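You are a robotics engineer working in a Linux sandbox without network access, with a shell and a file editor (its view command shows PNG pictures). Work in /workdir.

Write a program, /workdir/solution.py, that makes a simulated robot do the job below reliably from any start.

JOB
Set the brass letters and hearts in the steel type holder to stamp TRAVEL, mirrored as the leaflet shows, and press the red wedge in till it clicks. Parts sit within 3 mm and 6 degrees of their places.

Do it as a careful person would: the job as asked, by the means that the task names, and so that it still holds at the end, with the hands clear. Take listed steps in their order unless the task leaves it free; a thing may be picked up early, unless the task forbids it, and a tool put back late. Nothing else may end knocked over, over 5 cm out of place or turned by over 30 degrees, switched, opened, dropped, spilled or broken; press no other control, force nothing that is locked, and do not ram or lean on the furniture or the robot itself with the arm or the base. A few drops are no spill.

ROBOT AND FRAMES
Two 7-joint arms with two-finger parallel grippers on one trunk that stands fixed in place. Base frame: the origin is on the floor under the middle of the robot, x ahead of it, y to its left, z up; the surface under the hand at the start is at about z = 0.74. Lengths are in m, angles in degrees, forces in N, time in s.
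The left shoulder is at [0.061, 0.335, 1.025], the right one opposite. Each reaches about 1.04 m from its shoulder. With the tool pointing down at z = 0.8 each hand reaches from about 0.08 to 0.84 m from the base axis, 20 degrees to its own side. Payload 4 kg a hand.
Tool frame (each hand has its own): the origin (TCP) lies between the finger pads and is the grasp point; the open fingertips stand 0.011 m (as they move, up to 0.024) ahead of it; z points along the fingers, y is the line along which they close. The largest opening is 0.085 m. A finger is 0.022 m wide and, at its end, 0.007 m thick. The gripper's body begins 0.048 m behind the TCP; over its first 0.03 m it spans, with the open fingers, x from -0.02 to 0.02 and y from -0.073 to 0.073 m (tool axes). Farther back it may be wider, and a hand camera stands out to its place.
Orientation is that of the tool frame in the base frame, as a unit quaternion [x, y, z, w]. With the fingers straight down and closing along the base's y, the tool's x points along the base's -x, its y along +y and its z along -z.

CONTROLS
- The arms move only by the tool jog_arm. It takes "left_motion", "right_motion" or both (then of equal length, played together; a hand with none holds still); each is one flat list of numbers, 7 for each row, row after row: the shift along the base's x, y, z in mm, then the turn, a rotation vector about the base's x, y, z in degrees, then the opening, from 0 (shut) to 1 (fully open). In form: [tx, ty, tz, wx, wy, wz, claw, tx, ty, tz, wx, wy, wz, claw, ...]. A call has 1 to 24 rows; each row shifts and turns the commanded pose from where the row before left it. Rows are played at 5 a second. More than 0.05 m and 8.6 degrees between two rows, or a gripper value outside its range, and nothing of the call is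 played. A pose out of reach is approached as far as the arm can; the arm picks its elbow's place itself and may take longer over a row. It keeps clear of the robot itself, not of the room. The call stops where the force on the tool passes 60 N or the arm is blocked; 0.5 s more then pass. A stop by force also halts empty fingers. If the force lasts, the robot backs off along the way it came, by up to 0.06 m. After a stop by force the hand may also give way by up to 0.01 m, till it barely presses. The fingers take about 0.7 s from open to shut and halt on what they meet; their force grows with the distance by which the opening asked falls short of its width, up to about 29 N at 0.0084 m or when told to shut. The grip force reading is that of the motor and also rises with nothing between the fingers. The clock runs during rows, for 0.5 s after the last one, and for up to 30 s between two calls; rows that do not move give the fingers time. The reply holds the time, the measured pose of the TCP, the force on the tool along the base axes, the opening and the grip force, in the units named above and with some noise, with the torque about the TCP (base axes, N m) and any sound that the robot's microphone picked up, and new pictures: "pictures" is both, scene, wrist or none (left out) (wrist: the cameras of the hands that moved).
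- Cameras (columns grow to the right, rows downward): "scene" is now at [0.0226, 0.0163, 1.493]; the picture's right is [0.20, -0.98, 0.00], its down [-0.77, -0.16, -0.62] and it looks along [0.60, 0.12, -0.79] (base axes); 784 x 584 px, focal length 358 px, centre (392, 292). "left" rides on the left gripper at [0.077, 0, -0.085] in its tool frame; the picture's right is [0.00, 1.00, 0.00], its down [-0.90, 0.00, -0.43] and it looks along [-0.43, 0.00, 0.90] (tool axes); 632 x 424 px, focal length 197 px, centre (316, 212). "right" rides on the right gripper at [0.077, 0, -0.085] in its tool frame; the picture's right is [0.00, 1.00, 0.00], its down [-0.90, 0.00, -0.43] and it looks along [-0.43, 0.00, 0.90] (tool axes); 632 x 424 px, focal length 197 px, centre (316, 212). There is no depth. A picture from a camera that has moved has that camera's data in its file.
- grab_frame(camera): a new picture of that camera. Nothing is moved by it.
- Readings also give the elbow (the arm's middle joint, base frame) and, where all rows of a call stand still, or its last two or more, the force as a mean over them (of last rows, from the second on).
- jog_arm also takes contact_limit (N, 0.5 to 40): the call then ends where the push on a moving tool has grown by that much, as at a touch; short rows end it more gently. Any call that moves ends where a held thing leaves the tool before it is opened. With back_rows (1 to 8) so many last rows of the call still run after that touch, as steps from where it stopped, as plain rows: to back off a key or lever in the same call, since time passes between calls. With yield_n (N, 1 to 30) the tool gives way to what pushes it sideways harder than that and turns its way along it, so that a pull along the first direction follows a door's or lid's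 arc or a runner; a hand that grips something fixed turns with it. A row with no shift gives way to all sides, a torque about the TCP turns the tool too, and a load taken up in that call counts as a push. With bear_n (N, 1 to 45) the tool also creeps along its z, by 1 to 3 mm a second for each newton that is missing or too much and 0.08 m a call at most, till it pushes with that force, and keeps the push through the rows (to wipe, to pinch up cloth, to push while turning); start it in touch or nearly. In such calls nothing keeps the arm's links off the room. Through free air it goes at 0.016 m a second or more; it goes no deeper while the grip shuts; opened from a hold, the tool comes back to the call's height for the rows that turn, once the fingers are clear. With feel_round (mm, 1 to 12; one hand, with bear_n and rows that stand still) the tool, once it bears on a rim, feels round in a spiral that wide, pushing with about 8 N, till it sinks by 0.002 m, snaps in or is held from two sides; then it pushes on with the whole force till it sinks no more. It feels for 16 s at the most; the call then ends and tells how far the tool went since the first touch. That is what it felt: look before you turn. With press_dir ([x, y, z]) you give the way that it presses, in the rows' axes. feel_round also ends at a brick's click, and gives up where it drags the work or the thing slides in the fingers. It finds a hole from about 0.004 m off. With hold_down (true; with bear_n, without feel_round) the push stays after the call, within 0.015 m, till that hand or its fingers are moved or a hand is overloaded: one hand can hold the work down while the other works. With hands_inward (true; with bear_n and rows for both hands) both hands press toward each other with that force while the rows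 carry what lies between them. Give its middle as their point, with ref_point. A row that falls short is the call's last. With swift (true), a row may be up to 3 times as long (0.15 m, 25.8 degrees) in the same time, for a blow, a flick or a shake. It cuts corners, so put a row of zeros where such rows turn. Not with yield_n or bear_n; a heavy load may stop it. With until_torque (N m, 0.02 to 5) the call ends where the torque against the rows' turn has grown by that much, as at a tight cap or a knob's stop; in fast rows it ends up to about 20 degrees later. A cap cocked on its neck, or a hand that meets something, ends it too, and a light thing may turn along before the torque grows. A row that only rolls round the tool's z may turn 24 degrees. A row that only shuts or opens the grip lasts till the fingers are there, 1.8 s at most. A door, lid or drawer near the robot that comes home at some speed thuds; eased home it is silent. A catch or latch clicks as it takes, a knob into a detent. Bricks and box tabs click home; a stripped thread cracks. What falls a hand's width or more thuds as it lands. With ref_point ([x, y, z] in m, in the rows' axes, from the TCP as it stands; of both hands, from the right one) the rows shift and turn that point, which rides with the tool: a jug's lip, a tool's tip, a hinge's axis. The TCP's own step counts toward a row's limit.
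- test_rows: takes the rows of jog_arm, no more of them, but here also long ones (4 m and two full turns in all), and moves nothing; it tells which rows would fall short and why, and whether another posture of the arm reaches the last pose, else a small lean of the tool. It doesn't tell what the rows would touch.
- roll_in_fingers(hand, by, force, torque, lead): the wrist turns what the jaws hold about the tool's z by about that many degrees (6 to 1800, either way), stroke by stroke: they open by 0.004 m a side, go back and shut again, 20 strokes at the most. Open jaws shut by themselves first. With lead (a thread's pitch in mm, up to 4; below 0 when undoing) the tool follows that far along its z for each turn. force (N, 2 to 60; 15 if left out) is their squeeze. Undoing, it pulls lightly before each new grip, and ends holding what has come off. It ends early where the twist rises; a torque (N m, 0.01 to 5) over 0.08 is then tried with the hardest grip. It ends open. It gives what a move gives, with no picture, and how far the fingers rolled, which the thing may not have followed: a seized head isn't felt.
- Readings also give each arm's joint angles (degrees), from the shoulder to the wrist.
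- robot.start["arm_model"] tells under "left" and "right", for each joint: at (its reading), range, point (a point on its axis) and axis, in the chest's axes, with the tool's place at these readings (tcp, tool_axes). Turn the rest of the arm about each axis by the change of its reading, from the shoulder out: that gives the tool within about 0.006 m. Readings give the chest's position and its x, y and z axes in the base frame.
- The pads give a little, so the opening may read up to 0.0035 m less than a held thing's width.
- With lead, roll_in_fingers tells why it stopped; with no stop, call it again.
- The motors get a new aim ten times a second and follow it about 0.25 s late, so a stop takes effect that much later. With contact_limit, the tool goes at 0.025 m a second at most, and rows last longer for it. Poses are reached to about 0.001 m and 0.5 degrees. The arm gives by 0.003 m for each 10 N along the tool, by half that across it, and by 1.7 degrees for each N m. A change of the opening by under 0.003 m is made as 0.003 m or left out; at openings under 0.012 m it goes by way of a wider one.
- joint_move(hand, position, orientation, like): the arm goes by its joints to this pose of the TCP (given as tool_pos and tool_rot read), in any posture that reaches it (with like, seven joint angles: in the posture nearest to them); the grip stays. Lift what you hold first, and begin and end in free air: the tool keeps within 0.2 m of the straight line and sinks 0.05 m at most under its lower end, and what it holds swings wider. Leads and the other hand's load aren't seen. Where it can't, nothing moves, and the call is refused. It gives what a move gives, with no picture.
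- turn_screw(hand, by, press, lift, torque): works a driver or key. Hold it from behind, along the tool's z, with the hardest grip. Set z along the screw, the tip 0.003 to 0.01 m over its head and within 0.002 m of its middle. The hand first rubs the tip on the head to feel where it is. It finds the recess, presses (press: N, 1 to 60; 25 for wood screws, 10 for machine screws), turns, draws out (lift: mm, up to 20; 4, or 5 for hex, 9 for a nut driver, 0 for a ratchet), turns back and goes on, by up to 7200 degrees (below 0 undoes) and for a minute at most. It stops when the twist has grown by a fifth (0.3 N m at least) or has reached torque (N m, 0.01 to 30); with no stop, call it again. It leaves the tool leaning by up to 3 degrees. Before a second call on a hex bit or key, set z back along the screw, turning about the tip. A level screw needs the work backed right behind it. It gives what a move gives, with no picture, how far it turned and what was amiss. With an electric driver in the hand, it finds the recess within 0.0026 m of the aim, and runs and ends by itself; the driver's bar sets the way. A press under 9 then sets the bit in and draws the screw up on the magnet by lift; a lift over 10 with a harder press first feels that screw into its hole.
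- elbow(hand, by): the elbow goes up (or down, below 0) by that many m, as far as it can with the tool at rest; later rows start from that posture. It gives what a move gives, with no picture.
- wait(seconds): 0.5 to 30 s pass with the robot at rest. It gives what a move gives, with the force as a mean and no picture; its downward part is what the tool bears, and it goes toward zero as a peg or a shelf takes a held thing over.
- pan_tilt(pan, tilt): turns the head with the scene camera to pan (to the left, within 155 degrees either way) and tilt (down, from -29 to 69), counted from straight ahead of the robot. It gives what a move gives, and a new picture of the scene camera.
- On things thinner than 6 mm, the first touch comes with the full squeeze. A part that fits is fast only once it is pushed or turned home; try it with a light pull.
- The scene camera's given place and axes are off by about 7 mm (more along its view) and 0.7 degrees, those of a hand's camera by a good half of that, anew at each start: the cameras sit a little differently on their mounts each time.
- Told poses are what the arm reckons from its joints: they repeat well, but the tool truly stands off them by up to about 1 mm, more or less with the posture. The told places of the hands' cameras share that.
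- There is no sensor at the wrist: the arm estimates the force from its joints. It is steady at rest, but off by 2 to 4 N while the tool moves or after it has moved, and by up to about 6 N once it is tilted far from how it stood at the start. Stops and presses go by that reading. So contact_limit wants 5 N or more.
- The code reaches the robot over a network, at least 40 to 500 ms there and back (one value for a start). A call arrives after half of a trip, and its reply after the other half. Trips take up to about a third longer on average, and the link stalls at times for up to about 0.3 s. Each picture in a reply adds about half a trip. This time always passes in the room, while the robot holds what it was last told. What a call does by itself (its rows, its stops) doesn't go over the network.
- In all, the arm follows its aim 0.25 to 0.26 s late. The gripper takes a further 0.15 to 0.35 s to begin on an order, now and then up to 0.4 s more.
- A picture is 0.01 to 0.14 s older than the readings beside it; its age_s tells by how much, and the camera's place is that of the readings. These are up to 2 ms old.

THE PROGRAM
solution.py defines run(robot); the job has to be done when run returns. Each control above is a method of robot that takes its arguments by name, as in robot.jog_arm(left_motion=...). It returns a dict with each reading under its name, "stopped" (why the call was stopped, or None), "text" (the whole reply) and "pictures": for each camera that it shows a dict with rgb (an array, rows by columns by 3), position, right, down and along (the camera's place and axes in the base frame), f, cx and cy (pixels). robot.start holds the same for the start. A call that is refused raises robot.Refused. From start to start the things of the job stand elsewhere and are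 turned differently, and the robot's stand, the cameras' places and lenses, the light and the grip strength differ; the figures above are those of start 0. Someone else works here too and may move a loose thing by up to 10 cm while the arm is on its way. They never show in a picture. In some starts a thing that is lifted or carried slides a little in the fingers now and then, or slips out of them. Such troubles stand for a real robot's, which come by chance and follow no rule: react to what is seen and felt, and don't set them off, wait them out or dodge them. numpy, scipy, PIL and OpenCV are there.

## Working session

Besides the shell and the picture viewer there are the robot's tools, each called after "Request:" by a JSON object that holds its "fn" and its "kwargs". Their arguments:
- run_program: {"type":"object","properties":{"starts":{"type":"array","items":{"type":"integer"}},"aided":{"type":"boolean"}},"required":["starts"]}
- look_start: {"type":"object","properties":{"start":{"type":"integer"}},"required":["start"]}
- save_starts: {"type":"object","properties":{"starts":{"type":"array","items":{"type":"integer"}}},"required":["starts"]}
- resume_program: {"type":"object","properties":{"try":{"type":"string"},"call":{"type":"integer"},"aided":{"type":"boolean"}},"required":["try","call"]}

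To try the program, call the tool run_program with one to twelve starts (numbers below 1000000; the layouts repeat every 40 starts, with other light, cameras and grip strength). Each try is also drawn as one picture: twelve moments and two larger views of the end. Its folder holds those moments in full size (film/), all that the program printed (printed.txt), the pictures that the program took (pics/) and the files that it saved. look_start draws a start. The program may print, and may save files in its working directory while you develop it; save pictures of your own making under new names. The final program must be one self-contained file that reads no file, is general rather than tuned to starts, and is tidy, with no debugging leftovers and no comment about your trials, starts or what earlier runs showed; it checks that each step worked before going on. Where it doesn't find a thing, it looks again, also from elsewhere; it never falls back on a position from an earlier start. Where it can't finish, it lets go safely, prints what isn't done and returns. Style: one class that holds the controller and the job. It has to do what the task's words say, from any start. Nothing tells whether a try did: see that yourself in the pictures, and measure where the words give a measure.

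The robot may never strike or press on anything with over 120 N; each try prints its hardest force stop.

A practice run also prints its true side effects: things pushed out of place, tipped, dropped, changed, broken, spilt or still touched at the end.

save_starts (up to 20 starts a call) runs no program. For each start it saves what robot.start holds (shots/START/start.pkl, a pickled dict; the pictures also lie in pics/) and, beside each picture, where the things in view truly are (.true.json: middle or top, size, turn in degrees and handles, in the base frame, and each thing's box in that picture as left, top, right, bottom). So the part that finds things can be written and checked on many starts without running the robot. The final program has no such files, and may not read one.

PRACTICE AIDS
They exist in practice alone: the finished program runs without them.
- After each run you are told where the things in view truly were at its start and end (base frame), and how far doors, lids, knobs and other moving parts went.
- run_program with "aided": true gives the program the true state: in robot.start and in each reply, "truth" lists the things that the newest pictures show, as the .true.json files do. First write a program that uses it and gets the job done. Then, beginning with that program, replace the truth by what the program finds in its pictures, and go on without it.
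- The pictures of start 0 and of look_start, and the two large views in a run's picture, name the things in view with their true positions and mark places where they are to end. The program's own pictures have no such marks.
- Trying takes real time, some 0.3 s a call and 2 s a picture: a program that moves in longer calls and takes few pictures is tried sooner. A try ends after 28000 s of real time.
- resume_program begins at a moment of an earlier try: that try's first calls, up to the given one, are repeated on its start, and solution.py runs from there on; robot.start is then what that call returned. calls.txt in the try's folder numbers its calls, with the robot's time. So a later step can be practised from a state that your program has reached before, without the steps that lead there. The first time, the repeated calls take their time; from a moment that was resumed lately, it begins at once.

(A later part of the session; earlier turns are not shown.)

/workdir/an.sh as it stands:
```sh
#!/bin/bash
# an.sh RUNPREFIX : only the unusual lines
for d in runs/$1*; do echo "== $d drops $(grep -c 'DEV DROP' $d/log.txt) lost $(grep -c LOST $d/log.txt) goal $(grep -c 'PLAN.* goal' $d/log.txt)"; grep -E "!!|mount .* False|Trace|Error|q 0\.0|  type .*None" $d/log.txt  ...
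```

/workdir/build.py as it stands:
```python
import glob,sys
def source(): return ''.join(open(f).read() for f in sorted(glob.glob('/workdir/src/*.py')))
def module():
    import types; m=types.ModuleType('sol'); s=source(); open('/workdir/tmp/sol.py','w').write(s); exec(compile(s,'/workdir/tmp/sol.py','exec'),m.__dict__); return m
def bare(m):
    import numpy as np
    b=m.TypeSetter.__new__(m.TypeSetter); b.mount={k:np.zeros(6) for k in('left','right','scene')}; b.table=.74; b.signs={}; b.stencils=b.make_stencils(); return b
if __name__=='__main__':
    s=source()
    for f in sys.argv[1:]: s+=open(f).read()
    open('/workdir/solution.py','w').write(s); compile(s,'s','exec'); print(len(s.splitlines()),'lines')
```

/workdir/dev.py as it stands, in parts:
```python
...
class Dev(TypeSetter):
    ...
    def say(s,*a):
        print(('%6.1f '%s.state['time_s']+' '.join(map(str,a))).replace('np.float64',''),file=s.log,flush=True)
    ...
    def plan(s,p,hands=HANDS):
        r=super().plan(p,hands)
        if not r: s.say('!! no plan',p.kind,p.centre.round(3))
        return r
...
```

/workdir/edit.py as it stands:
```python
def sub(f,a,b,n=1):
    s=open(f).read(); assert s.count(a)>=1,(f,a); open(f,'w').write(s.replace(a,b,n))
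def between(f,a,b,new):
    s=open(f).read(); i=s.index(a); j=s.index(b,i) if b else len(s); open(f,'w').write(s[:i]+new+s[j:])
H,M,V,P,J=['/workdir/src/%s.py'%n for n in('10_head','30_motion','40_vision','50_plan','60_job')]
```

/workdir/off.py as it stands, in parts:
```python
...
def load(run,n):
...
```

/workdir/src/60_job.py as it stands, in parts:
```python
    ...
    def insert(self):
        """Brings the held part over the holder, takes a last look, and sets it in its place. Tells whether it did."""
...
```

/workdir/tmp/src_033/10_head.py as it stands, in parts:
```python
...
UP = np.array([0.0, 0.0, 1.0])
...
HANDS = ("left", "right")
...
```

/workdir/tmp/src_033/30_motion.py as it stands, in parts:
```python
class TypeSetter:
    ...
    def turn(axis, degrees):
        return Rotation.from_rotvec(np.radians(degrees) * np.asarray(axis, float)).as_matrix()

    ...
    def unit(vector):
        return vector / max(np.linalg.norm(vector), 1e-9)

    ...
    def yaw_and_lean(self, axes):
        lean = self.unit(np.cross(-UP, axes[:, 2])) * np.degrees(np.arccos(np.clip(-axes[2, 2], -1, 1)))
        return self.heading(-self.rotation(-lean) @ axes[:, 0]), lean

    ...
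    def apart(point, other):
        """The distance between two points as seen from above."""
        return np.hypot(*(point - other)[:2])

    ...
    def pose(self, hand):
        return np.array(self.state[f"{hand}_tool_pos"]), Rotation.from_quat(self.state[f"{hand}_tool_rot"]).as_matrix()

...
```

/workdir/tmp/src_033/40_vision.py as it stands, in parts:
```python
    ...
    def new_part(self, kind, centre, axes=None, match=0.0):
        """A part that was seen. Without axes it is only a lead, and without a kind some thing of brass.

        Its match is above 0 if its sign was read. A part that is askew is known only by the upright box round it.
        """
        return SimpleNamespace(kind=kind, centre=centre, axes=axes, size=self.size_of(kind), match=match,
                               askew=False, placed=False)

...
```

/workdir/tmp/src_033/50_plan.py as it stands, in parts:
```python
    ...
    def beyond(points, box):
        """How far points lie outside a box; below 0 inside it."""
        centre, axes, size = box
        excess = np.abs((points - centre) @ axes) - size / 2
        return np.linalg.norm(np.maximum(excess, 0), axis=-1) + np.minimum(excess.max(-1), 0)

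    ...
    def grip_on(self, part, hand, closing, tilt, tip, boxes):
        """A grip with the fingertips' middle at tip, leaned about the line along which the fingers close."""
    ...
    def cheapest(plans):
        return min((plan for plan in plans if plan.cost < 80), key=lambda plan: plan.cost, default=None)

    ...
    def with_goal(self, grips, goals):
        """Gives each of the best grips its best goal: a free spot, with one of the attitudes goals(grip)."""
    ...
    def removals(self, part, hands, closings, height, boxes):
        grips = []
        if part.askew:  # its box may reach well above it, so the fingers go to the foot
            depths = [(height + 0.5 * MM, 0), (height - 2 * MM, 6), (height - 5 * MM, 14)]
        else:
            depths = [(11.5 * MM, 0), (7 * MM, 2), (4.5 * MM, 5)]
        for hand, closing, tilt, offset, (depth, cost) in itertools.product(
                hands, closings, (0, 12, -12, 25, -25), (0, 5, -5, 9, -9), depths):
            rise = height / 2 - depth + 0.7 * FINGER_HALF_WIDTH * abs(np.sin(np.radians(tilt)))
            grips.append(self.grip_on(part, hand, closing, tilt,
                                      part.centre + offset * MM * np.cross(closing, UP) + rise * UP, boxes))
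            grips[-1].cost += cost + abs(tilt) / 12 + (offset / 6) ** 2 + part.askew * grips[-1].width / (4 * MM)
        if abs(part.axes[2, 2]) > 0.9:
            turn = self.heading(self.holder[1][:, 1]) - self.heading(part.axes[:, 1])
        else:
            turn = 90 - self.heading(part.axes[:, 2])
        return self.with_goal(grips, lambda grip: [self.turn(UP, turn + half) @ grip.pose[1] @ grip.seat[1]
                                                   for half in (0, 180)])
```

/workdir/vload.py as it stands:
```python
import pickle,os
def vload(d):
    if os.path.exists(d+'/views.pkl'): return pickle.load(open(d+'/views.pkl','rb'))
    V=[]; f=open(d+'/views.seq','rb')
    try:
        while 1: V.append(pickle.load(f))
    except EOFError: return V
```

Request:
{"fn": "run_program", "kwargs": {"starts": [200,201,202,203,204,205,207,208], "aided": true}}

```text
start 200: the program ran to its end; ended at 676 s after 360 calls; force stops 0; side effects: none; picture: runs/034_start200/film.png
truly, at the start (base frame, m): brass heart middle [0.674, 0.259, 0.752], turned -76.0 degrees; letter l type middle [0.473, 0.318, 0.752], turned 149.0 degrees; letter e type middle [0.71, -0.25, 0.752], turned 37.0 degrees; letter v type middle [0.703, 0.339, 0.752], turned 103.0 degrees; letter a type middle [0.458, 0.161, 0.752], turned -96.0 degrees; letter r type middle [0.553, 0.417, 0.752], turned 100.0 degrees; letter t type middle [0.73, -0.151, 0.752], turned 79.0 degrees; brass heart middle [0.736, 0.074, 0.752], turned -147.0 degrees; locking wedge middle [0.674, -0.101, 0.748], turned 117.0 degrees; corner post middle [0.6, -0.33, 0.798], turned -90.0 degrees; steel type holder middle [0.61, 0.118, 0.749], turned -90.0 degrees; corner post middle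 [0.66, -0.33, 0.798], turned -90.0 degrees; letter k type middle [0.605, -0.09, 0.752], turned -88.0 degrees; corner post middle [0.6, -0.39, 0.798], turned -90.0 degrees; corner post middle [0.66, -0.39, 0.798], turned -90.0 degrees; letter p type middle [0.717, 0.16, 0.752], turned -88.0 degrees
truly, at the end (base frame, m): brass heart middle [0.611, 0.151, 0.76], turned -90.0 degrees; letter l type middle [0.61, 0.135, 0.76], turned -90.0 degrees; letter e type middle [0.61, 0.118, 0.76], turned -90.0 degrees; letter v type middle [0.61, 0.1, 0.76], turned -90.0 degrees; letter a type middle [0.61, 0.08, 0.76], turned -90.0 degrees; letter r type middle [0.61, 0.06, 0.76], turned -90.0 degrees; letter t type middle [0.61, 0.043, 0.76], turned -90.0 degrees; brass heart middle [0.61, 0.027, 0.76], turned -90.0 degrees; locking wedge middle [0.61, 0.009, 0.759], turned -90.0 degrees; brass candle cup middle [0.405, 0.546, 0.752], turned 180.0 degrees; brass candle cup middle [0.405, 0.618, 0.752], turned 180.0 degrees; brass candle cup middle [0.465, 0.582, 0.752], turned 180.0 degrees; brass candle cup middle [0.405, 0.69, 0.752], turned 180.0 degrees; brass candle cup middle [0.465, 0.654, 0.752], turned 180.0 degrees; heart figure middle [0.57, 0.55, 0.769], turned -90.0 degrees; five figure middle [0.57, 0.618, 0.776], turned -90.0 degrees
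TRAVEL is set, and the wedge has clicked.
pics 70 cpu 33 MB 237

start 201: the program ran to its end; ended at 546 s after 316 calls; force stops 0; side effects: none; picture: runs/034_start201/film.png
truly, at the start (base frame, m): brass heart middle [0.656, 0.037, 0.752], turned 90.0 degrees; letter l type middle [0.467, 0.117, 0.752], turned -168.0 degrees; letter e type middle [0.487, 0.043, 0.752], turned 145.0 degrees; letter v type middle [0.453, 0.307, 0.752], turned 18.0 degrees; letter a type middle [0.67, -0.129, 0.752], turned -113.0 degrees; letter r type middle [0.456, 0.268, 0.752], turned 89.0 degrees; letter t type middle [0.669, 0.115, 0.752], turned 109.0 degrees; brass heart middle [0.653, -0.065, 0.752], turned -34.0 degrees; locking wedge middle [0.724, 0.16, 0.748], turned -92.0 degrees; letter k type middle [0.555, -0.09, 0.752], turned -88.0 degrees; steel type holder middle [0.56, 0.118, 0.749], turned -90.0 degrees; letter y type middle [0.667, 0.28, 0.752], turned -86.0 degrees; corner post middle [0.55, -0.33, 0.798], turned -90.0 degrees; letter p type middle [0.667, 0.16, 0.752], turned -88.0 degrees; letter f type middle [0.655, -0.02, 0.752], turned -93.0 degrees; corner post middle [0.61, -0.33, 0.798], turned -90.0 degrees
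truly, at the end (base frame, m): brass heart middle [0.56, 0.151, 0.76], turned -90.0 degrees; letter l type middle [0.56, 0.135, 0.76], turned -90.0 degrees; letter e type middle [0.56, 0.118, 0.76], turned -90.0 degrees; letter v type middle [0.56, 0.1, 0.76], turned -90.0 degrees; letter a type middle [0.56, 0.08, 0.76], turned -90.0 degrees; letter r type middle [0.56, 0.06, 0.76], turned -90.0 degrees; letter t type middle [0.56, 0.043, 0.76], turned -90.0 degrees; brass heart middle [0.56, 0.027, 0.76], turned -90.0 degrees; locking wedge middle [0.56, 0.01, 0.759], turned 90.0 degrees; brass candle cup middle [0.355, 0.546, 0.752], turned 180.0 degrees; brass candle cup middle [0.355, 0.618, 0.752], turned 180.0 degrees; brass candle cup middle [0.415, 0.582, 0.752], turned 180.0 degrees; brass candle cup middle [0.415, 0.654, 0.752], turned 180.0 degrees; heart figure middle [0.52, 0.55, 0.769], turned -90.0 degrees; brass candle cup middle [0.355, 0.69, 0.752], turned 180.0 degrees; five figure middle [0.52, 0.618, 0.776], turned -90.0 degrees
TRAVEL is set, and the wedge has clicked.
pics 58 cpu 29 MB 235

start 202: the program ran to its end; ended at 736 s after 410 calls; force stops 0; side effects: none; picture: runs/034_start202/film.png
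truly, at the start (base frame, m): brass heart middle [0.432, 0.132, 0.752], turned -171.0 degrees; letter l type middle [0.459, 0.01, 0.752], turned -3.0 degrees; letter e type middle [0.601, -0.279, 0.752], turned 146.0 degrees; letter v type middle [0.505, 0.277, 0.752], turned -111.0 degrees; letter a type middle [0.491, -0.044, 0.752], turned 71.0 degrees; letter r type middle [0.582, 0.28, 0.752], turned 9.0 degrees; letter t type middle [0.638, 0.043, 0.752], turned 145.0 degrees; brass heart middle [0.482, -0.166, 0.752], turned -137.0 degrees; locking wedge middle [0.497, 0.199, 0.748], turned 7.0 degrees; letter k type middle [0.555, -0.14, 0.752], turned -88.0 degrees; corner post middle [0.55, -0.38, 0.798], turned -90.0 degrees; corner post middle [0.61, -0.38, 0.798], turned -90.0 degrees; letter f type middle [0.655, -0.07, 0.752], turned -93.0 degrees; corner post middle [0.55, -0.44, 0.798], turned -90.0 degrees; steel type holder middle [0.56, 0.068, 0.749], turned -90.0 degrees; corner post middle [0.61, -0.44, 0.798], turned -90.0 degrees
truly, at the end (base frame, m): brass heart middle [0.56, 0.101, 0.76], turned -90.0 degrees; letter l type middle [0.56, 0.085, 0.76], turned -90.0 degrees; letter e type middle [0.561, 0.068, 0.76], turned -90.0 degrees; letter v type middle [0.56, 0.049, 0.76], turned -89.0 degrees; letter a type middle [0.56, 0.029, 0.76], turned -89.0 degrees; letter r type middle [0.56, 0.01, 0.76], turned -89.0 degrees; letter t type middle [0.561, -0.007, 0.76], turned -90.0 degrees; brass heart middle [0.561, -0.024, 0.76], turned -90.0 degrees; locking wedge middle [0.56, -0.041, 0.759], turned 90.0 degrees; brass candle cup middle [0.355, 0.496, 0.752], turned 180.0 degrees; brass candle cup middle [0.355, 0.568, 0.752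], turned 180.0 degrees; brass candle cup middle [0.415, 0.532, 0.752], turned 180.0 degrees; brass candle cup middle [0.415, 0.604, 0.752], turned 180.0 degrees; brass candle cup middle [0.355, 0.64, 0.752], turned 180.0 degrees; heart figure middle [0.52, 0.5, 0.769], turned -90.0 degrees; five figure middle [0.52, 0.568, 0.776], turned -90.0 degrees
TRAVEL is set, and the wedge has clicked.
pics 75 cpu 36 MB 233

start 203: the program ran to its end; ended at 699 s after 390 calls; force stops 0; side effects: none; picture: runs/034_start203/film.png
truly, at the start (base frame, m): brass heart middle [0.514, 0.336, 0.752], turned 115.0 degrees; letter l type middle [0.62, 0.151, 0.752], turned 125.0 degrees; letter e type middle [0.461, -0.14, 0.752], turned -88.0 degrees; letter v type middle [0.653, 0.235, 0.752], turned -94.0 degrees; letter a type middle [0.672, 0.003, 0.752], turned 68.0 degrees; letter r type middle [0.623, 0.052, 0.752], turned 179.0 degrees; letter t type middle [0.494, -0.31, 0.752], turned 93.0 degrees; brass heart middle [0.609, -0.232, 0.752], turned -108.0 degrees; locking wedge middle [0.609, 0.231, 0.748], turned -173.0 degrees; letter k type middle [0.555, -0.19, 0.752], turned -88.0 degrees; birthday candle middle [0.625, 0.44, 0.785], turned 180.0 degrees; heart figure middle [0.52, 0.45, 0.769], turned -90.0 degrees; letter y type middle [0.667, 0.18, 0.752], turned -86.0 degrees; letter f type middle [0.655, -0.12, 0.752], turned -93.0 degrees; steel type holder middle [0.56, 0.018, 0.749], turned -90.0 degrees; birthday candle middle [0.625, 0.479, 0.785], turned 180.0 degrees
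truly, at the end (base frame, m): brass heart middle [0.56, -0.073, 0.76], turned -90.0 degrees; letter l type middle [0.56, 0.035, 0.76], turned -90.0 degrees; letter e type middle [0.56, 0.018, 0.76], turned -90.0 degrees; letter v type middle [0.56, 0.0, 0.76], turned -90.0 degrees; letter a type middle [0.56, -0.021, 0.76], turned -90.0 degrees; letter r type middle [0.56, -0.04, 0.76], turned -90.0 degrees; letter t type middle [0.56, -0.057, 0.76], turned -90.0 degrees; brass heart middle [0.56, 0.051, 0.76], turned -90.0 degrees; locking wedge middle [0.56, -0.091, 0.759], turned 90.0 degrees; brass candle cup middle [0.355, 0.518, 0.752], turned 180.0 degrees; brass candle cup middle [0.355, 0.59, 0.752], turned 180.0 degrees; brass candle cup middle [0.355, 0.446, 0.752], turned 180.0 degrees; brass candle cup middle [0.415, 0.554, 0.752], turned 180.0 degrees; brass candle cup middle [0.415, 0.482, 0.752], turned 180.0 degrees; five figure middle [0.52, 0.518, 0.776], turned -90.0 degrees; corner post middle [0.55, -0.49, 0.798], turned -90.0 degrees
TRAVEL is set, and the wedge has clicked.
pics 84 cpu 39 MB 236

start 204: the program ran to its end; ended at 599 s after 323 calls; force stops 0; side effects: none; picture: runs/034_start204/film.png
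truly, at the start (base frame, m): brass heart middle [0.712, 0.277, 0.752], turned 86.0 degrees; letter l type middle [0.687, -0.096, 0.752], turned -166.0 degrees; letter e type middle [0.477, -0.053, 0.752], turned 65.0 degrees; letter v type middle [0.679, 0.064, 0.752], turned -57.0 degrees; letter a type middle [0.501, -0.339, 0.752], turned 158.0 degrees; letter r type middle [0.565, 0.215, 0.752], turned 135.0 degrees; letter t type middle [0.755, -0.05, 0.752], turned -48.0 degrees; brass heart middle [0.639, -0.372, 0.752], turned 133.0 degrees; locking wedge middle [0.751, -0.124, 0.748], turned -25.0 degrees; heart figure middle [0.57, 0.4, 0.769], turned -90.0 degrees; letter y type middle [0.717, 0.13, 0.752], turned -86.0 degrees; brass candle cup middle [0.405, 0.396, 0.752], turned 180.0 degrees; birthday candle middle [0.675, 0.39, 0.785], turned 180.0 degrees; brass candle cup middle [0.465, 0.432, 0.752], turned 180.0 degrees; letter k type middle [0.605, -0.24, 0.752], turned -88.0 degrees; five figure middle [0.57, 0.468, 0.776], turned -90.0 degrees
truly, at the end (base frame, m): brass heart middle [0.61, -0.123, 0.76], turned -90.0 degrees; letter l type middle [0.61, -0.015, 0.76], turned -90.0 degrees; letter e type middle [0.61, -0.032, 0.76], turned -90.0 degrees; letter v type middle [0.61, -0.05, 0.76], turned -90.0 degrees; letter a type middle [0.61, -0.07, 0.76], turned -90.0 degrees; letter r type middle [0.61, -0.09, 0.76], turned -90.0 degrees; letter t type middle [0.61, -0.107, 0.76], turned -90.0 degrees; brass heart middle [0.61, 0.001, 0.76], turned -90.0 degrees; locking wedge middle [0.61, -0.14, 0.759], turned 90.0 degrees; brass candle cup middle [0.405, 0.54, 0.752], turned 180.0 degrees; brass candle cup middle [0.405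, 0.468, 0.752], turned 180.0 degrees; brass candle cup middle [0.465, 0.504, 0.752], turned 180.0 degrees; brass candle cup middle [0.405, 0.396, 0.752], turned 180.0 degrees; brass candle cup middle [0.465, 0.432, 0.752], turned 180.0 degrees; flower figure middle [0.57, 0.536, 0.773], turned -90.0 degrees; five figure middle [0.57, 0.468, 0.776], turned -90.0 degrees
TRAVEL is set, and the wedge has clicked.
pics 62 cpu 30 MB 236

start 205: the program ran to its end; ended at 714 s after 405 calls; force stops 0; side effects: none; picture: runs/034_start205/film.png
truly, at the start (base frame, m): brass heart middle [0.488, -0.028, 0.752], turned -86.0 degrees; letter l type middle [0.634, -0.232, 0.752], turned 109.0 degrees; letter e type middle [0.418, -0.283, 0.752], turned -4.0 degrees; letter v type middle [0.461, 0.074, 0.752], turned 111.0 degrees; letter a type middle [0.478, 0.24, 0.752], turned 63.0 degrees; letter r type middle [0.622, 0.071, 0.752], turned 65.0 degrees; letter t type middle [0.65, -0.002, 0.752], turned -161.0 degrees; brass heart middle [0.505, -0.157, 0.752], turned 127.0 degrees; locking wedge middle [0.677, -0.173, 0.748], turned -103.0 degrees; letter k type middle [0.555, -0.19, 0.752], turned -88.0 degrees; steel type holder middle [0.56, 0.018, 0.749], turned -90.0 degrees; letter y type middle [0.667, 0.18, 0.752], turned -86.0 degrees; letter p type middle [0.667, 0.06, 0.752], turned -88.0 degrees; letter f type middle [0.655, -0.12, 0.752], turned -93.0 degrees; corner post middle [0.55, -0.43, 0.798], turned -90.0 degrees; corner post middle [0.61, -0.43, 0.798], turned -90.0 degrees
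truly, at the end (base frame, m): brass heart middle [0.56, 0.051, 0.76], turned -90.0 degrees; letter l type middle [0.56, 0.035, 0.76], turned -90.0 degrees; letter e type middle [0.56, 0.018, 0.76], turned -90.0 degrees; letter v type middle [0.56, 0.0, 0.76], turned -90.0 degrees; letter a type middle [0.56, -0.02, 0.76], turned -90.0 degrees; letter r type middle [0.56, -0.04, 0.76], turned -90.0 degrees; letter t type middle [0.56, -0.057, 0.76], turned -90.0 degrees; brass heart middle [0.56, -0.073, 0.76], turned -90.0 degrees; locking wedge middle [0.56, -0.09, 0.759], turned 90.0 degrees; brass candle cup middle [0.355, 0.518, 0.752], turned -180.0 degrees; brass candle cup middle [0.355, 0.59, 0.752], turned -180.0 degrees; brass candle cup middle [0.355, 0.446, 0.752], turned -180.0 degrees; brass candle cup middle [0.415, 0.554, 0.752], turned -180.0 degrees; brass candle cup middle [0.415, 0.482, 0.752], turned -180.0 degrees; five figure middle [0.52, 0.518, 0.776], turned -90.0 degrees; corner post middle [0.55, -0.49, 0.798], turned -90.0 degrees
TRAVEL is set, and the wedge has clicked.
pics 84 cpu 37 MB 233

start 207: the program ran to its end; ended at 621 s after 300 calls; force stops 0; side effects: none; picture: runs/034_start207/film.png
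truly, at the start (base frame, m): brass heart middle [0.402, 0.246, 0.752], turned 11.0 degrees; letter l type middle [0.63, -0.228, 0.752], turned 110.0 degrees; letter e type middle [0.646, -0.156, 0.752], turned -86.0 degrees; letter v type middle [0.622, 0.252, 0.752], turned 88.0 degrees; letter a type middle [0.545, -0.155, 0.752], turned -97.0 degrees; letter r type middle [0.469, 0.097, 0.752], turned 42.0 degrees; letter t type middle [0.691, -0.017, 0.752], turned 25.0 degrees; brass heart middle [0.642, -0.295, 0.752], turned -90.0 degrees; locking wedge middle [0.661, 0.205, 0.748], turned 8.0 degrees; heart figure middle [0.57, 0.45, 0.769], turned -90.0 degrees; brass candle cup middle [0.405, 0.446, 0.752], turned -180.0 degrees; letter k type middle [0.605, -0.19, 0.752], turned -88.0 degrees; brass candle cup middle [0.465, 0.482, 0.752], turned -180.0 degrees; birthday candle middle [0.675, 0.44, 0.785], turned 180.0 degrees; steel type holder middle [0.61, 0.018, 0.749], turned -90.0 degrees; letter y type middle [0.717, 0.18, 0.752], turned -86.0 degrees
truly, at the end (base frame, m): brass heart middle [0.61, -0.073, 0.76], turned -90.0 degrees; letter l type middle [0.61, 0.035, 0.76], turned -90.0 degrees; letter e type middle [0.61, 0.019, 0.76], turned -90.0 degrees; letter v type middle [0.61, 0.0, 0.76], turned -90.0 degrees; letter a type middle [0.61, -0.02, 0.76], turned -90.0 degrees; letter r type middle [0.61, -0.039, 0.76], turned -90.0 degrees; letter t type middle [0.61, -0.057, 0.76], turned -90.0 degrees; brass heart middle [0.61, 0.051, 0.76], turned -90.0 degrees; locking wedge middle [0.61, -0.09, 0.759], turned -90.0 degrees; brass candle cup middle [0.405, 0.518, 0.752], turned -180.0 degrees; brass candle cup middle [0.405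, 0.59, 0.752], turned -180.0 degrees; brass candle cup middle [0.405, 0.446, 0.752], turned -180.0 degrees; brass candle cup middle [0.465, 0.554, 0.752], turned -180.0 degrees; brass candle cup middle [0.465, 0.482, 0.752], turned -180.0 degrees; five figure middle [0.57, 0.518, 0.776], turned -90.0 degrees; flower figure middle [0.57, 0.586, 0.773], turned -90.0 degrees
TRAVEL is set, and the wedge has clicked.
pics 58 cpu 28 MB 235

start 208: the program ran to its end; ended at 647 s after 309 calls; force stops 0; side effects: none; picture: runs/034_start208/film.png
truly, at the start (base frame, m): brass heart middle [0.396, 0.244, 0.752], turned -4.0 degrees; letter l type middle [0.655, -0.049, 0.752], turned -116.0 degrees; letter e type middle [0.404, 0.03, 0.752], turned 166.0 degrees; letter v type middle [0.637, 0.391, 0.752], turned 27.0 degrees; letter a type middle [0.438, -0.039, 0.752], turned 94.0 degrees; letter r type middle [0.509, 0.479, 0.752], turned -126.0 degrees; letter t type middle [0.694, -0.143, 0.752], turned 67.0 degrees; brass heart middle [0.563, -0.09, 0.752], turned 28.0 degrees; locking wedge middle [0.492, 0.247, 0.748], turned 127.0 degrees; letter y type middle [0.667, 0.33, 0.752], turned -86.0 degrees; corner post middle [0.55, -0.28, 0.798], turned -90.0 degrees; letter p type middle [0.667, 0.21, 0.752], turned -88.0 degrees; corner post middle [0.61, -0.28, 0.798], turned -90.0 degrees; steel type holder middle [0.56, 0.168, 0.749], turned -90.0 degrees; corner post middle [0.55, -0.34, 0.798], turned -90.0 degrees; corner post middle [0.61, -0.34, 0.798], turned -90.0 degrees
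truly, at the end (base frame, m): brass heart middle [0.56, 0.201, 0.76], turned -90.0 degrees; letter l type middle [0.56, 0.185, 0.76], turned -90.0 degrees; letter e type middle [0.56, 0.168, 0.76], turned -90.0 degrees; letter v type middle [0.56, 0.15, 0.76], turned -90.0 degrees; letter a type middle [0.56, 0.13, 0.76], turned -90.0 degrees; letter r type middle [0.56, 0.11, 0.76], turned -90.0 degrees; letter t type middle [0.56, 0.093, 0.76], turned -90.0 degrees; brass heart middle [0.56, 0.077, 0.76], turned -90.0 degrees; locking wedge middle [0.56, 0.06, 0.759], turned 90.0 degrees; brass candle cup middle [0.355, 0.596, 0.752], turned 180.0 degrees; brass candle cup middle [0.415, 0.632, 0.752], turned 180.0 degrees; brass candle cup middle [0.355, 0.668, 0.752], turned 180.0 degrees; heart figure middle [0.52, 0.6, 0.769], turned -90.0 degrees; brass candle cup middle [0.415, 0.704, 0.752], turned 180.0 degrees; five figure middle [0.52, 0.668, 0.776], turned -90.0 degrees; brass candle cup middle [0.355, 0.74, 0.752], turned 180.0 degrees
TRAVEL is set, and the wedge has clicked.
pics 56 cpu 28 MB 235
```

```bash
cd /workdir && ./an.sh 034 170 16 | grep -v "play .* False None \[ *-\?[0-9.]* *-\?[0-9.]* *-[12][0-9]\.[0-9]\].* 0.0$"
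```

```text
== runs/034_start200 drops 0 lost 1 goal 4
 34.4 mount left False 7 [0. 0. 0. 0. 0. 0.]
 79.4 !! TAKE FAILED None 0.0308
 379.9 !! ELBOW left [-96, 35, -93, 107, 36, 77, 104] [-70, 9, -39, 108, 6, 65, 138]
 676.2 !! ELBOW right [-94, 43, -100, 107, 42, 84, 95] [-86, 14, -61, 108, 13, 66, 130]
== runs/034_start201 drops 0 lost 2 goal 1
 171.7 !! TAKE FAILED None 0.0308
 368.9 !! ELBOW left [-95, 35, -93, 107, 36, 78, 102] [-85, 13, -59, 108, 12, 66, 131]
 414.7 !! ELBOW right [-94, 41, -98, 107, 41, 82, 96] [-34, 6, 1, 109, 0, 65, 145]
 513.8 !! play left False None [-0.7 1.4 -4.1] [43.0, 52.1, 20.8, 71.5, -18.9, 59.8, -110.6] 0.0308
== runs/034_start202 drops 0 lost 0 goal 2
 37.6 mount left False 6 [0. 0. 0. 0. 0. 0.]
 175.0 !! ELBOW left [-96, 35, -93, 107, 35, 77, 104] [-76, 10, -47, 108, 8, 66, 136]
 506.6 !! ELBOW left [-93, 46, -103, 108, 44, 87, 91] [-83, 12, -57, 108, 11, 66, 132]
 584.8 !! ELBOW right [-92, 48, -105, 108, 46, 89, 89] [-86, 13, -60, 108, 12, 66, 131]
 655.4 !! ELBOW left [11, 49, -60, 112, 54, 53, -24] [49, 32, 0, 114, 0, 35, 26]
== runs/034_start203 drops 0 lost 2 goal 4
 35.6 mount right False 8 [0. 0. 0. 0. 0. 0.]
 97.4 !! ELBOW left [-34, 55, -52, 86, 47, 62, 106] [-18, 45, -19, 87, 17, 51, 128]
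 143.6 !! ELBOW right [-95, 39, -97, 107, 39, 81, 98] [-72, 9, -43, 108, 7, 65, 137]
== runs/034_start204 drops 0 lost 1 goal 1
 39.9 !! ELBOW right [1, 58, -54, 80, 49, 67, 103] [22, 46, -10, 81, 9, 53, 130]
 39.9 mount right False 6 [0. 0. 0. 0. 0. 0.]
== runs/034_start205 drops 0 lost 2 goal 3
 208.7 !! ELBOW right [-96, 27, -85, 108, 28, 72, 112] [-84, 13, -57, 108, 11, 66, 133]
== runs/034_start207 drops 0 lost 0 goal 1
 76.9 mount left False 6 [0. 0. 0. 0. 0. 0.]
 334.0 !! ELBOW left [-10, 55, -58, 92, 52, 62, 77] [16, 41, -9, 93, 8, 46, 111]
 610.6 !! play right False None [-0.2 -0.4 -7.6] [16.1, 50.0, -13.7, 67.4, 11.3, 64.0, 59.9] 0.0
== runs/034_start208 drops 0 lost 0 goal 1
 324.4 !! ELBOW right [-95, 38, -96, 108, 38, 80, 99] [-85, 13, -59, 108, 12, 66, 132]
 499.1 !! ELBOW right [-95, 39, -97, 107, 39, 81, 98] [-67, 9, -36, 108, 6, 65, 139]
```

View /workdir/runs/034_start205/film.png

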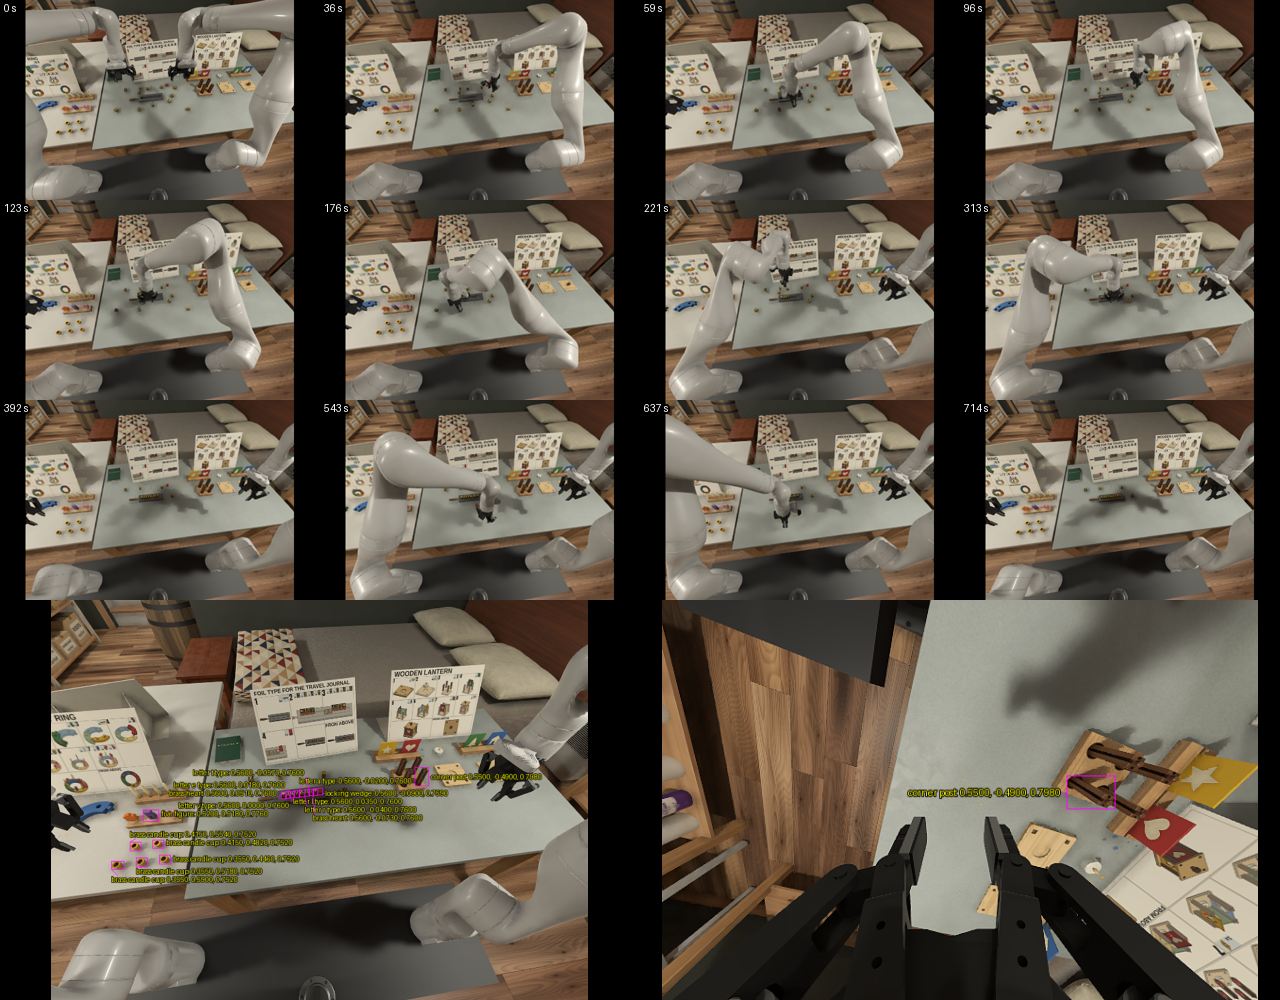

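```bash
cd /workdir && for d in runs/034_start200 runs/034_start201 runs/033_start126 runs/033_start62; do echo == $d; grep -B4 -A6 "TAKE FAILED" $d/log.txt | sed 's/array//g; s/  */ /g' | cut -c1-170; done
```

```text
== runs/034_start200
 62.8 pic 13 left ['look_at', 'examine', 'find']
 65.6 pic 14 left ['look_at', 'confirm', 'confirm']
 65.6 PLAN heart left insert [0.736 0.073 0.752] cost 1.2 yaw -147 lean 6 open 35 match 0.98 ('err', 0, -1, 0, 0, 'tilt', 0) [33. 62. 16.]
 76.6 !! LOST heart [0.73 0.069 0.776]
 79.4 !! TAKE FAILED None 0.0308
 81.3 pic 15 left ['look_at', 'examine', 'find']
 85.0 pic 16 left ['look_at', 'confirm', 'confirm']
 85.0 PLAN heart left insert [0.675 0.259 0.752] cost 0.0 yaw -76 lean 0 open 35 match 0.98 ('err', 1, 0, 0, 0, 'tilt', 0) [24. 57. 27.]
 97.9 pic 17 left ['glance_at_holder', 'insert']
 97.9 holder q 0.131 moved [-0.7 0.5] 0.2 ('err', [-0.5, 0.4], (0.2))
 105.5 down [ 3.2 0.2 -0.1] [-3.8 0.9 1. ] None
== runs/034_start201
 160.7 pic 19 left ['look_at', 'confirm', 'confirm']
 160.7 PLAN V left insert [0.453 0.308 0.752] cost 0.4 yaw -162 lean 0 open 35 match 0.99 ('err', 0, 1, 0, 0, 'tilt', 0) [ 8. 25. 0.]
 168.9 !! play left False stopped in row 4 (left hand): the held thing left the tool; the commanded pose is now the measured one [ 0.5 -0. -0.2] [3.3, 32.5, 0.4, 114.9, -
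 168.9 !! LOST V [0.455 0.308 0.805]
 171.7 !! TAKE FAILED None 0.0308
 173.5 pic 20 left ['look_at', 'examine', 'find']
 175.4 pic 21 left ['look_at', 'confirm', 'confirm']
 175.4 PLAN V left insert [0.452 0.31 0.752] cost 0.4 yaw -161 lean 0 open 35 match 0.99 ('err', -1, 1, 0, 0, 'tilt', 0) [ 6. 23. 1.]
 189.6 pic 22 left ['glance_at_holder', 'insert']
 189.6 holder q 0.170 moved [ 0.8 -0.2] -0.1 ('err', [-1.0, -0.9], (0.2))
 194.2 down [ 3.2 0.3 -0.2] [-1.9 -0.6 0.6] None
== runs/033_start126
 175.7 pic 28 left ['look_at', 'confirm', 'confirm']
 175.7 PLAN heart left goal [0.502 0.001 0.748] cost 0.7 yaw 17 lean 35 open 35 match -0.86 ('err', 1, 1, 0, -84, 'tilt', 90) [ 18. 55. -27.]
 186.9 !! play left False stopped in row 4 (left hand): the held thing left the tool; the commanded pose is now the measured one [ 0.2 -0.1 -0.2] [67.7, 46.1, 17.7, 103.9
 186.9 !! LOST heart [ 0.488 -0.004 0.798]
 189.6 !! TAKE FAILED None 0.0308
 191.9 pic 29 left ['look_at', 'examine', 'find']
 194.5 pic 30 left ['look_at', 'examine', 'find']
 197.8 pic 31 left ['look_at', 'examine', 'find']
 206.2 pic 32 left ['look_at', 'examine', 'find']
 209.1 pic 33 left ['look_at', 'examine', 'find']
 209.1 type heart 5 [0.502 0.002 0.748] (([-0.93, -0.36, 0. ]), ([-1., -0., 0.]), (-0.91), ('err', 1, 1, 0, -84, 'tilt', 90))
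== runs/033_start62
 145.5 pic 21 right ['look_at', 'confirm', 'confirm']
 145.5 PLAN heart right insert [ 0.534 -0.11 0.752] cost 0.0 yaw -132 lean 0 open 35 match 0.98 ('err', -1, 0, 0, 0, 'tilt', 0) [ 10. 37. -16.]
 160.1 !! play right False stopped in row 4 (right hand): the held thing left the tool; the commanded pose is now the measured one [ 0.1 -0.5 0.1] [15.4, 44.8, -15.3, 89.
 160.1 !! LOST heart [ 0.532 -0.114 0.806]
 163.6 !! TAKE FAILED None 0.0308
 165.6 pic 22 right ['look_at', 'examine', 'find']
 168.5 pic 23 right ['look_at', 'confirm', 'confirm']
 168.5 PLAN heart right insert [ 0.53 -0.11 0.752] cost 0.0 yaw -135 lean 0 open 35 match 0.98 ('err', -1, 0, 0, 0, 'tilt', 0) [ 14. 36. -15.]
 185.9 pic 24 right ['glance_at_holder', 'insert']
 185.9 holder q 0.160 moved [-0.6 0.1] 0.3 ('err', [-1.4, -0.6], (0.1))
 193.5 !! DEV DROP heart [0.609 0.017 0.831]
```

```bash
cd /workdir && python - <<'E'
from vload import vload
V=vload('runs/034_start200')
for n in (13,14,15,16):
    print(n,[(t['centre'],t['yaw'],t['tilt']) for t in V[n]['truth'] if t['name']=='brass heart'])
E
grep -n "PLAN" runs/034_start200/log.txt | sed 's/  */ /g' | cut -c1-130
```

```text
13 [([0.674, 0.259, 0.752], -76.0, 0), ([0.736, 0.074, 0.752], -147.0, 0)]
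14 [([0.674, 0.259, 0.752], -76.0, 0), ([0.736, 0.074, 0.752], -147.0, 0)]
15 [([0.674, 0.259, 0.752], -76.0, 0), ([0.814, 0.013, 0.752], -139.0, 0)]
16 [([0.674, 0.259, 0.752], -76.0, 0), ([0.814, 0.013, 0.752], -139.0, 0)]
20: 65.6 PLAN heart left insert [0.736 0.073 0.752] cost 1.2 yaw -147 lean 6 open 35 match 0.98 ('err', 0, -1, 0, 0, 'tilt', 0) [3
25: 85.0 PLAN heart left insert [0.675 0.259 0.752] cost 0.0 yaw -76 lean 0 open 35 match 0.98 ('err', 1, 0, 0, 0, 'tilt', 0) [24.
34: 118.2 PLAN L left insert [0.473 0.318 0.752] cost 0.0 yaw 149 lean 0 open 35 match 0.98 ('err', 0, 0, 0, 0, 'tilt', 0) [-11. 2
49: 181.9 PLAN E right goal [ 0.71 -0.251 0.752] cost 5.6 yaw -53 lean 25 open 30 match 0.98 ('err', 0, -1, 0, 0, 'tilt', 0) [32. 
52: 228.8 PLAN E left insert [ 0.479 -0. 0.752] cost 0.0 yaw 89 lean 0 open 35 match 0.97 ('err', 0, 0, 0, 0, 'tilt', 0) [ 8. 46. 
61: 265.3 PLAN V left insert [0.703 0.338 0.752] cost 0.0 yaw 103 lean 0 open 35 match 0.98 ('err', 0, -1, 0, 0, 'tilt', 0) [-21. 
70: 304.6 PLAN A left insert [0.457 0.161 0.752] cost 0.0 yaw -95 lean 0 open 35 match 0.97 ('err', -1, 0, 0, 1, 'tilt', 0) [35. 3
79: 335.8 PLAN R left insert [0.553 0.416 0.752] cost 0.0 yaw 100 lean 0 open 35 match 0.98 ('err', 0, -1, 0, 0, 'tilt', 0) [-39. 
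89: 391.2 PLAN T right insert [ 0.73 -0.151 0.752] cost 0.2 yaw 79 lean 0 open 35 match 0.99 ('err', 0, 0, 0, 0, 'tilt', 0) [31. 6
98: 432.5 PLAN heart left goal [0.813 0.012 0.752] cost 3.1 yaw -49 lean 25 open 28 match 0.96 ('err', -1, -1, 0, 0, 'tilt', 0) [3
101: 470.3 PLAN heart left insert [0.481 0.001 0.752] cost 0.0 yaw -90 lean 0 open 35 match 0.98 ('err', 0, 0, 0, 0, 'tilt', 0) [6
116: 530.2 PLAN wedge right goal [ 0.674 -0.102 0.748] cost 0.1 yaw -63 lean 0 open 35 match -0.26 ('err', 0, -1, 0, 180, 'tilt', 
124: 571.4 PLAN wedge right goal [0.48 0. 0.748] cost 0.7 yaw 91 lean 35 open 35 match -0.35 ('err', 0, -1, 0, -179, 'tilt', 90) [
132: 620.1 PLAN wedge right insert [ 0.48 -0. 0.75] cost 0.0 yaw 111 lean 0 open 35 match -0.29 ('err', 0, 0, 0, 0, 'tilt', 0) [51
```

```bash
cd /workdir && cat off.py; cat > tmp/reach.py <<'E'
import sys; sys.path.insert(0,'/workdir')
from off import *
import numpy as np
r=load('034_start200',14)
b=r[0] if isinstance(r,tuple) else r
import build
b.parts=[]; b.heights[:]=0; b.count=0
for x in (0.80,0.84,0.87,0.90,0.93):
    row=[]
    for y in (0.0,0.15,0.3):
        ok=0; L=[]
        for yaw in range(0,90,15):
            p=b.new_part('heart',np.array([x,y,.7515]),b.turn([0,0,1],yaw),.98); b.parts=[p]
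            g=b.plan(p); L.append('-' if g is None else '%d'%round(np.linalg.norm(b.yaw_and_lean(g.pose[1])[1])))
        row.append(' '.join('%2s'%l for l in L))
    print(x,' | '.join(row))
E
python tmp/reach.py
```

```text
# offline planner state at picture n of a run
import pickle,numpy as np,build,re,types
m=build.module(); MM=.001; UP=m.UP
def load(run,n):
    V=__import__('vload').vload('runs/'+run); k=V[n]; st=int(re.search(r'start(\d+)',run)[1])%40
    start=pickle.load(open(f'shots/{st}/start.pkl','rb')); b=m.TypeSetter(types.SimpleNamespace(start=start))
    b.holder=k['holder']; b.count=k['count']; b.parts=[b.new_part(*p[:3],match=.99) for p in k['parts']]; b.heights=k['heights'].astype(float); b.bounds=b.heights.copy(); b.V=V
    b.map_heights=lambda:None
    for v in V[:n+1]: b.mount[v['camera']]=v['mount']
    b.view=lambda i:b.develop(V[i]['camera'],V[i]['pic'])
    b.scene=b.view([i for i in range(n+1) if V[i]['camera']=='scene'][-1]); b.mark_bare(b.scene)
    return b
def show(b,plans,n=6):
    for g in sorted(plans,key=lambda g:g.cost)[:n]:
        y,l=b.yaw_and_lean(g.pose[1]); print(g.hand,'cost %.1f'%g.cost,g.pose[0].round(4),'yaw %.0f lean %.0f open %.0f'%(y,np.linalg.norm(l),g.opening/MM),'burden %.1f'%b.burden(g.hand,g.pose),'crowd %.1f'%b.crowding(g.pose,g.opening,b.boxes(g.part)))
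0.8 25 25 25 25 25 25 | 12 12 18 18 12 12 | 12 12 12 12 18 12
0.84 25 25 25 25 25 25 | 18 18 25 25 25 25 | 18 18 18 18 25 25
0.87  -  -  -  -  -  - | 25 25  - 25 25 25 | 18 18 25 25 25 25
0.9  -  -  -  -  -  - | 25  -  -  - 25 25 | 25 25 25  - 25 25
0.93  -  -  -  -  -  - |  -  -  -  -  -  - | 25  -  -  -  -  -
```

```bash
cd /workdir && python - <<'E'
from edit import *
sub(P,'''(0, 12, -12, 25, -25), (0, 5, -5, 9, -9), depths):''','''(0, 12, -12, 25, -25, 38, -38, 52, -52), (0, 5, -5, 9, -9), depths):''')
sub(P,'''cost + abs(tilt) / 12 + (offset / 6) ** 2''','''cost + (tilt / 16) ** 2 + (offset / 6) ** 2''')
E
awk 'length>120{print FILENAME":"FNR": "length}' src/*.py; time python tmp/reach.py
cat > devfar.py <<'E'


class Far(Dev):
    done=0
    def plan(s,part,hands=HANDS):
        if s.done>=1 or part.kind=='wedge': return super().plan(part,hands)
        rng=np.random.default_rng(int(s.robot.start['pictures']['scene']['rgb'].sum())%100000)
        boxes=[b for b in s.boxes(part) if s.apart(b[0],part.centre)<.35]; grips=[]
        level=[s.unit(a*(1,1,0)) for a in part.axes.T if abs(a[2])<.8]
        for h,c,sg,t in itertools.product(hands,level,(1,-1),(38,-38)):
            grips.append(s.grip_on(part,h,c*sg,t,part.centre+.005*UP,boxes))
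        spots=[np.array([s.holder[0][0]+.195,y,s.table]) for y in rng.permutation(np.arange(-.12,.2,.03))]
        spots=[p for p in spots if min(s.beyond(p,b) for b in s.boxes(part))>.035][:3]
        s.free_spots=lambda *a:spots
        g=s.cheapest(s.with_goal(grips,lambda g:[s.turn(UP,y)@g.pose[1]@g.seat[1] for y in range(0,360,20)]))
        del s.free_spots
        if g is None: return super().plan(part,hands)
        g.far=True
        return g
    def put_down(s,goal):
        far=getattr(s.held,'far',False); old=s.held.part.centre
        super().put_down(goal)
        if far:
            s.done+=1; s.say('!! FAR',goal[0].round(3)); s.parts.pop(); s.last_seen['heart']=goal[0]-(.09,0,0)
Dev=Far
E
python build.py dev.py devfar.py
```

```text
0.8 25 25 25 25 25 25 | 12 12 18 18 12 12 | 12 12 12 12 18 12
0.84 25 25 25 25 25 25 | 18 18 25 25 25 25 | 18 18 18 18 12 12
0.87 38 38 38 38 38 38 | 25 25 38 25 25 25 | 18 18 25 25 25 25
0.9 38 38 38 38 38 38 | 25 38 38 38 25 25 | 25 25 25 38 25 25
0.93 52 38  - 52 38 38 | 38 38 52 38 38 38 | 38 38 38 52 38 38
1700 lines
real	0m15.835s
user	0m15.908s
sys	0m0.108s
```

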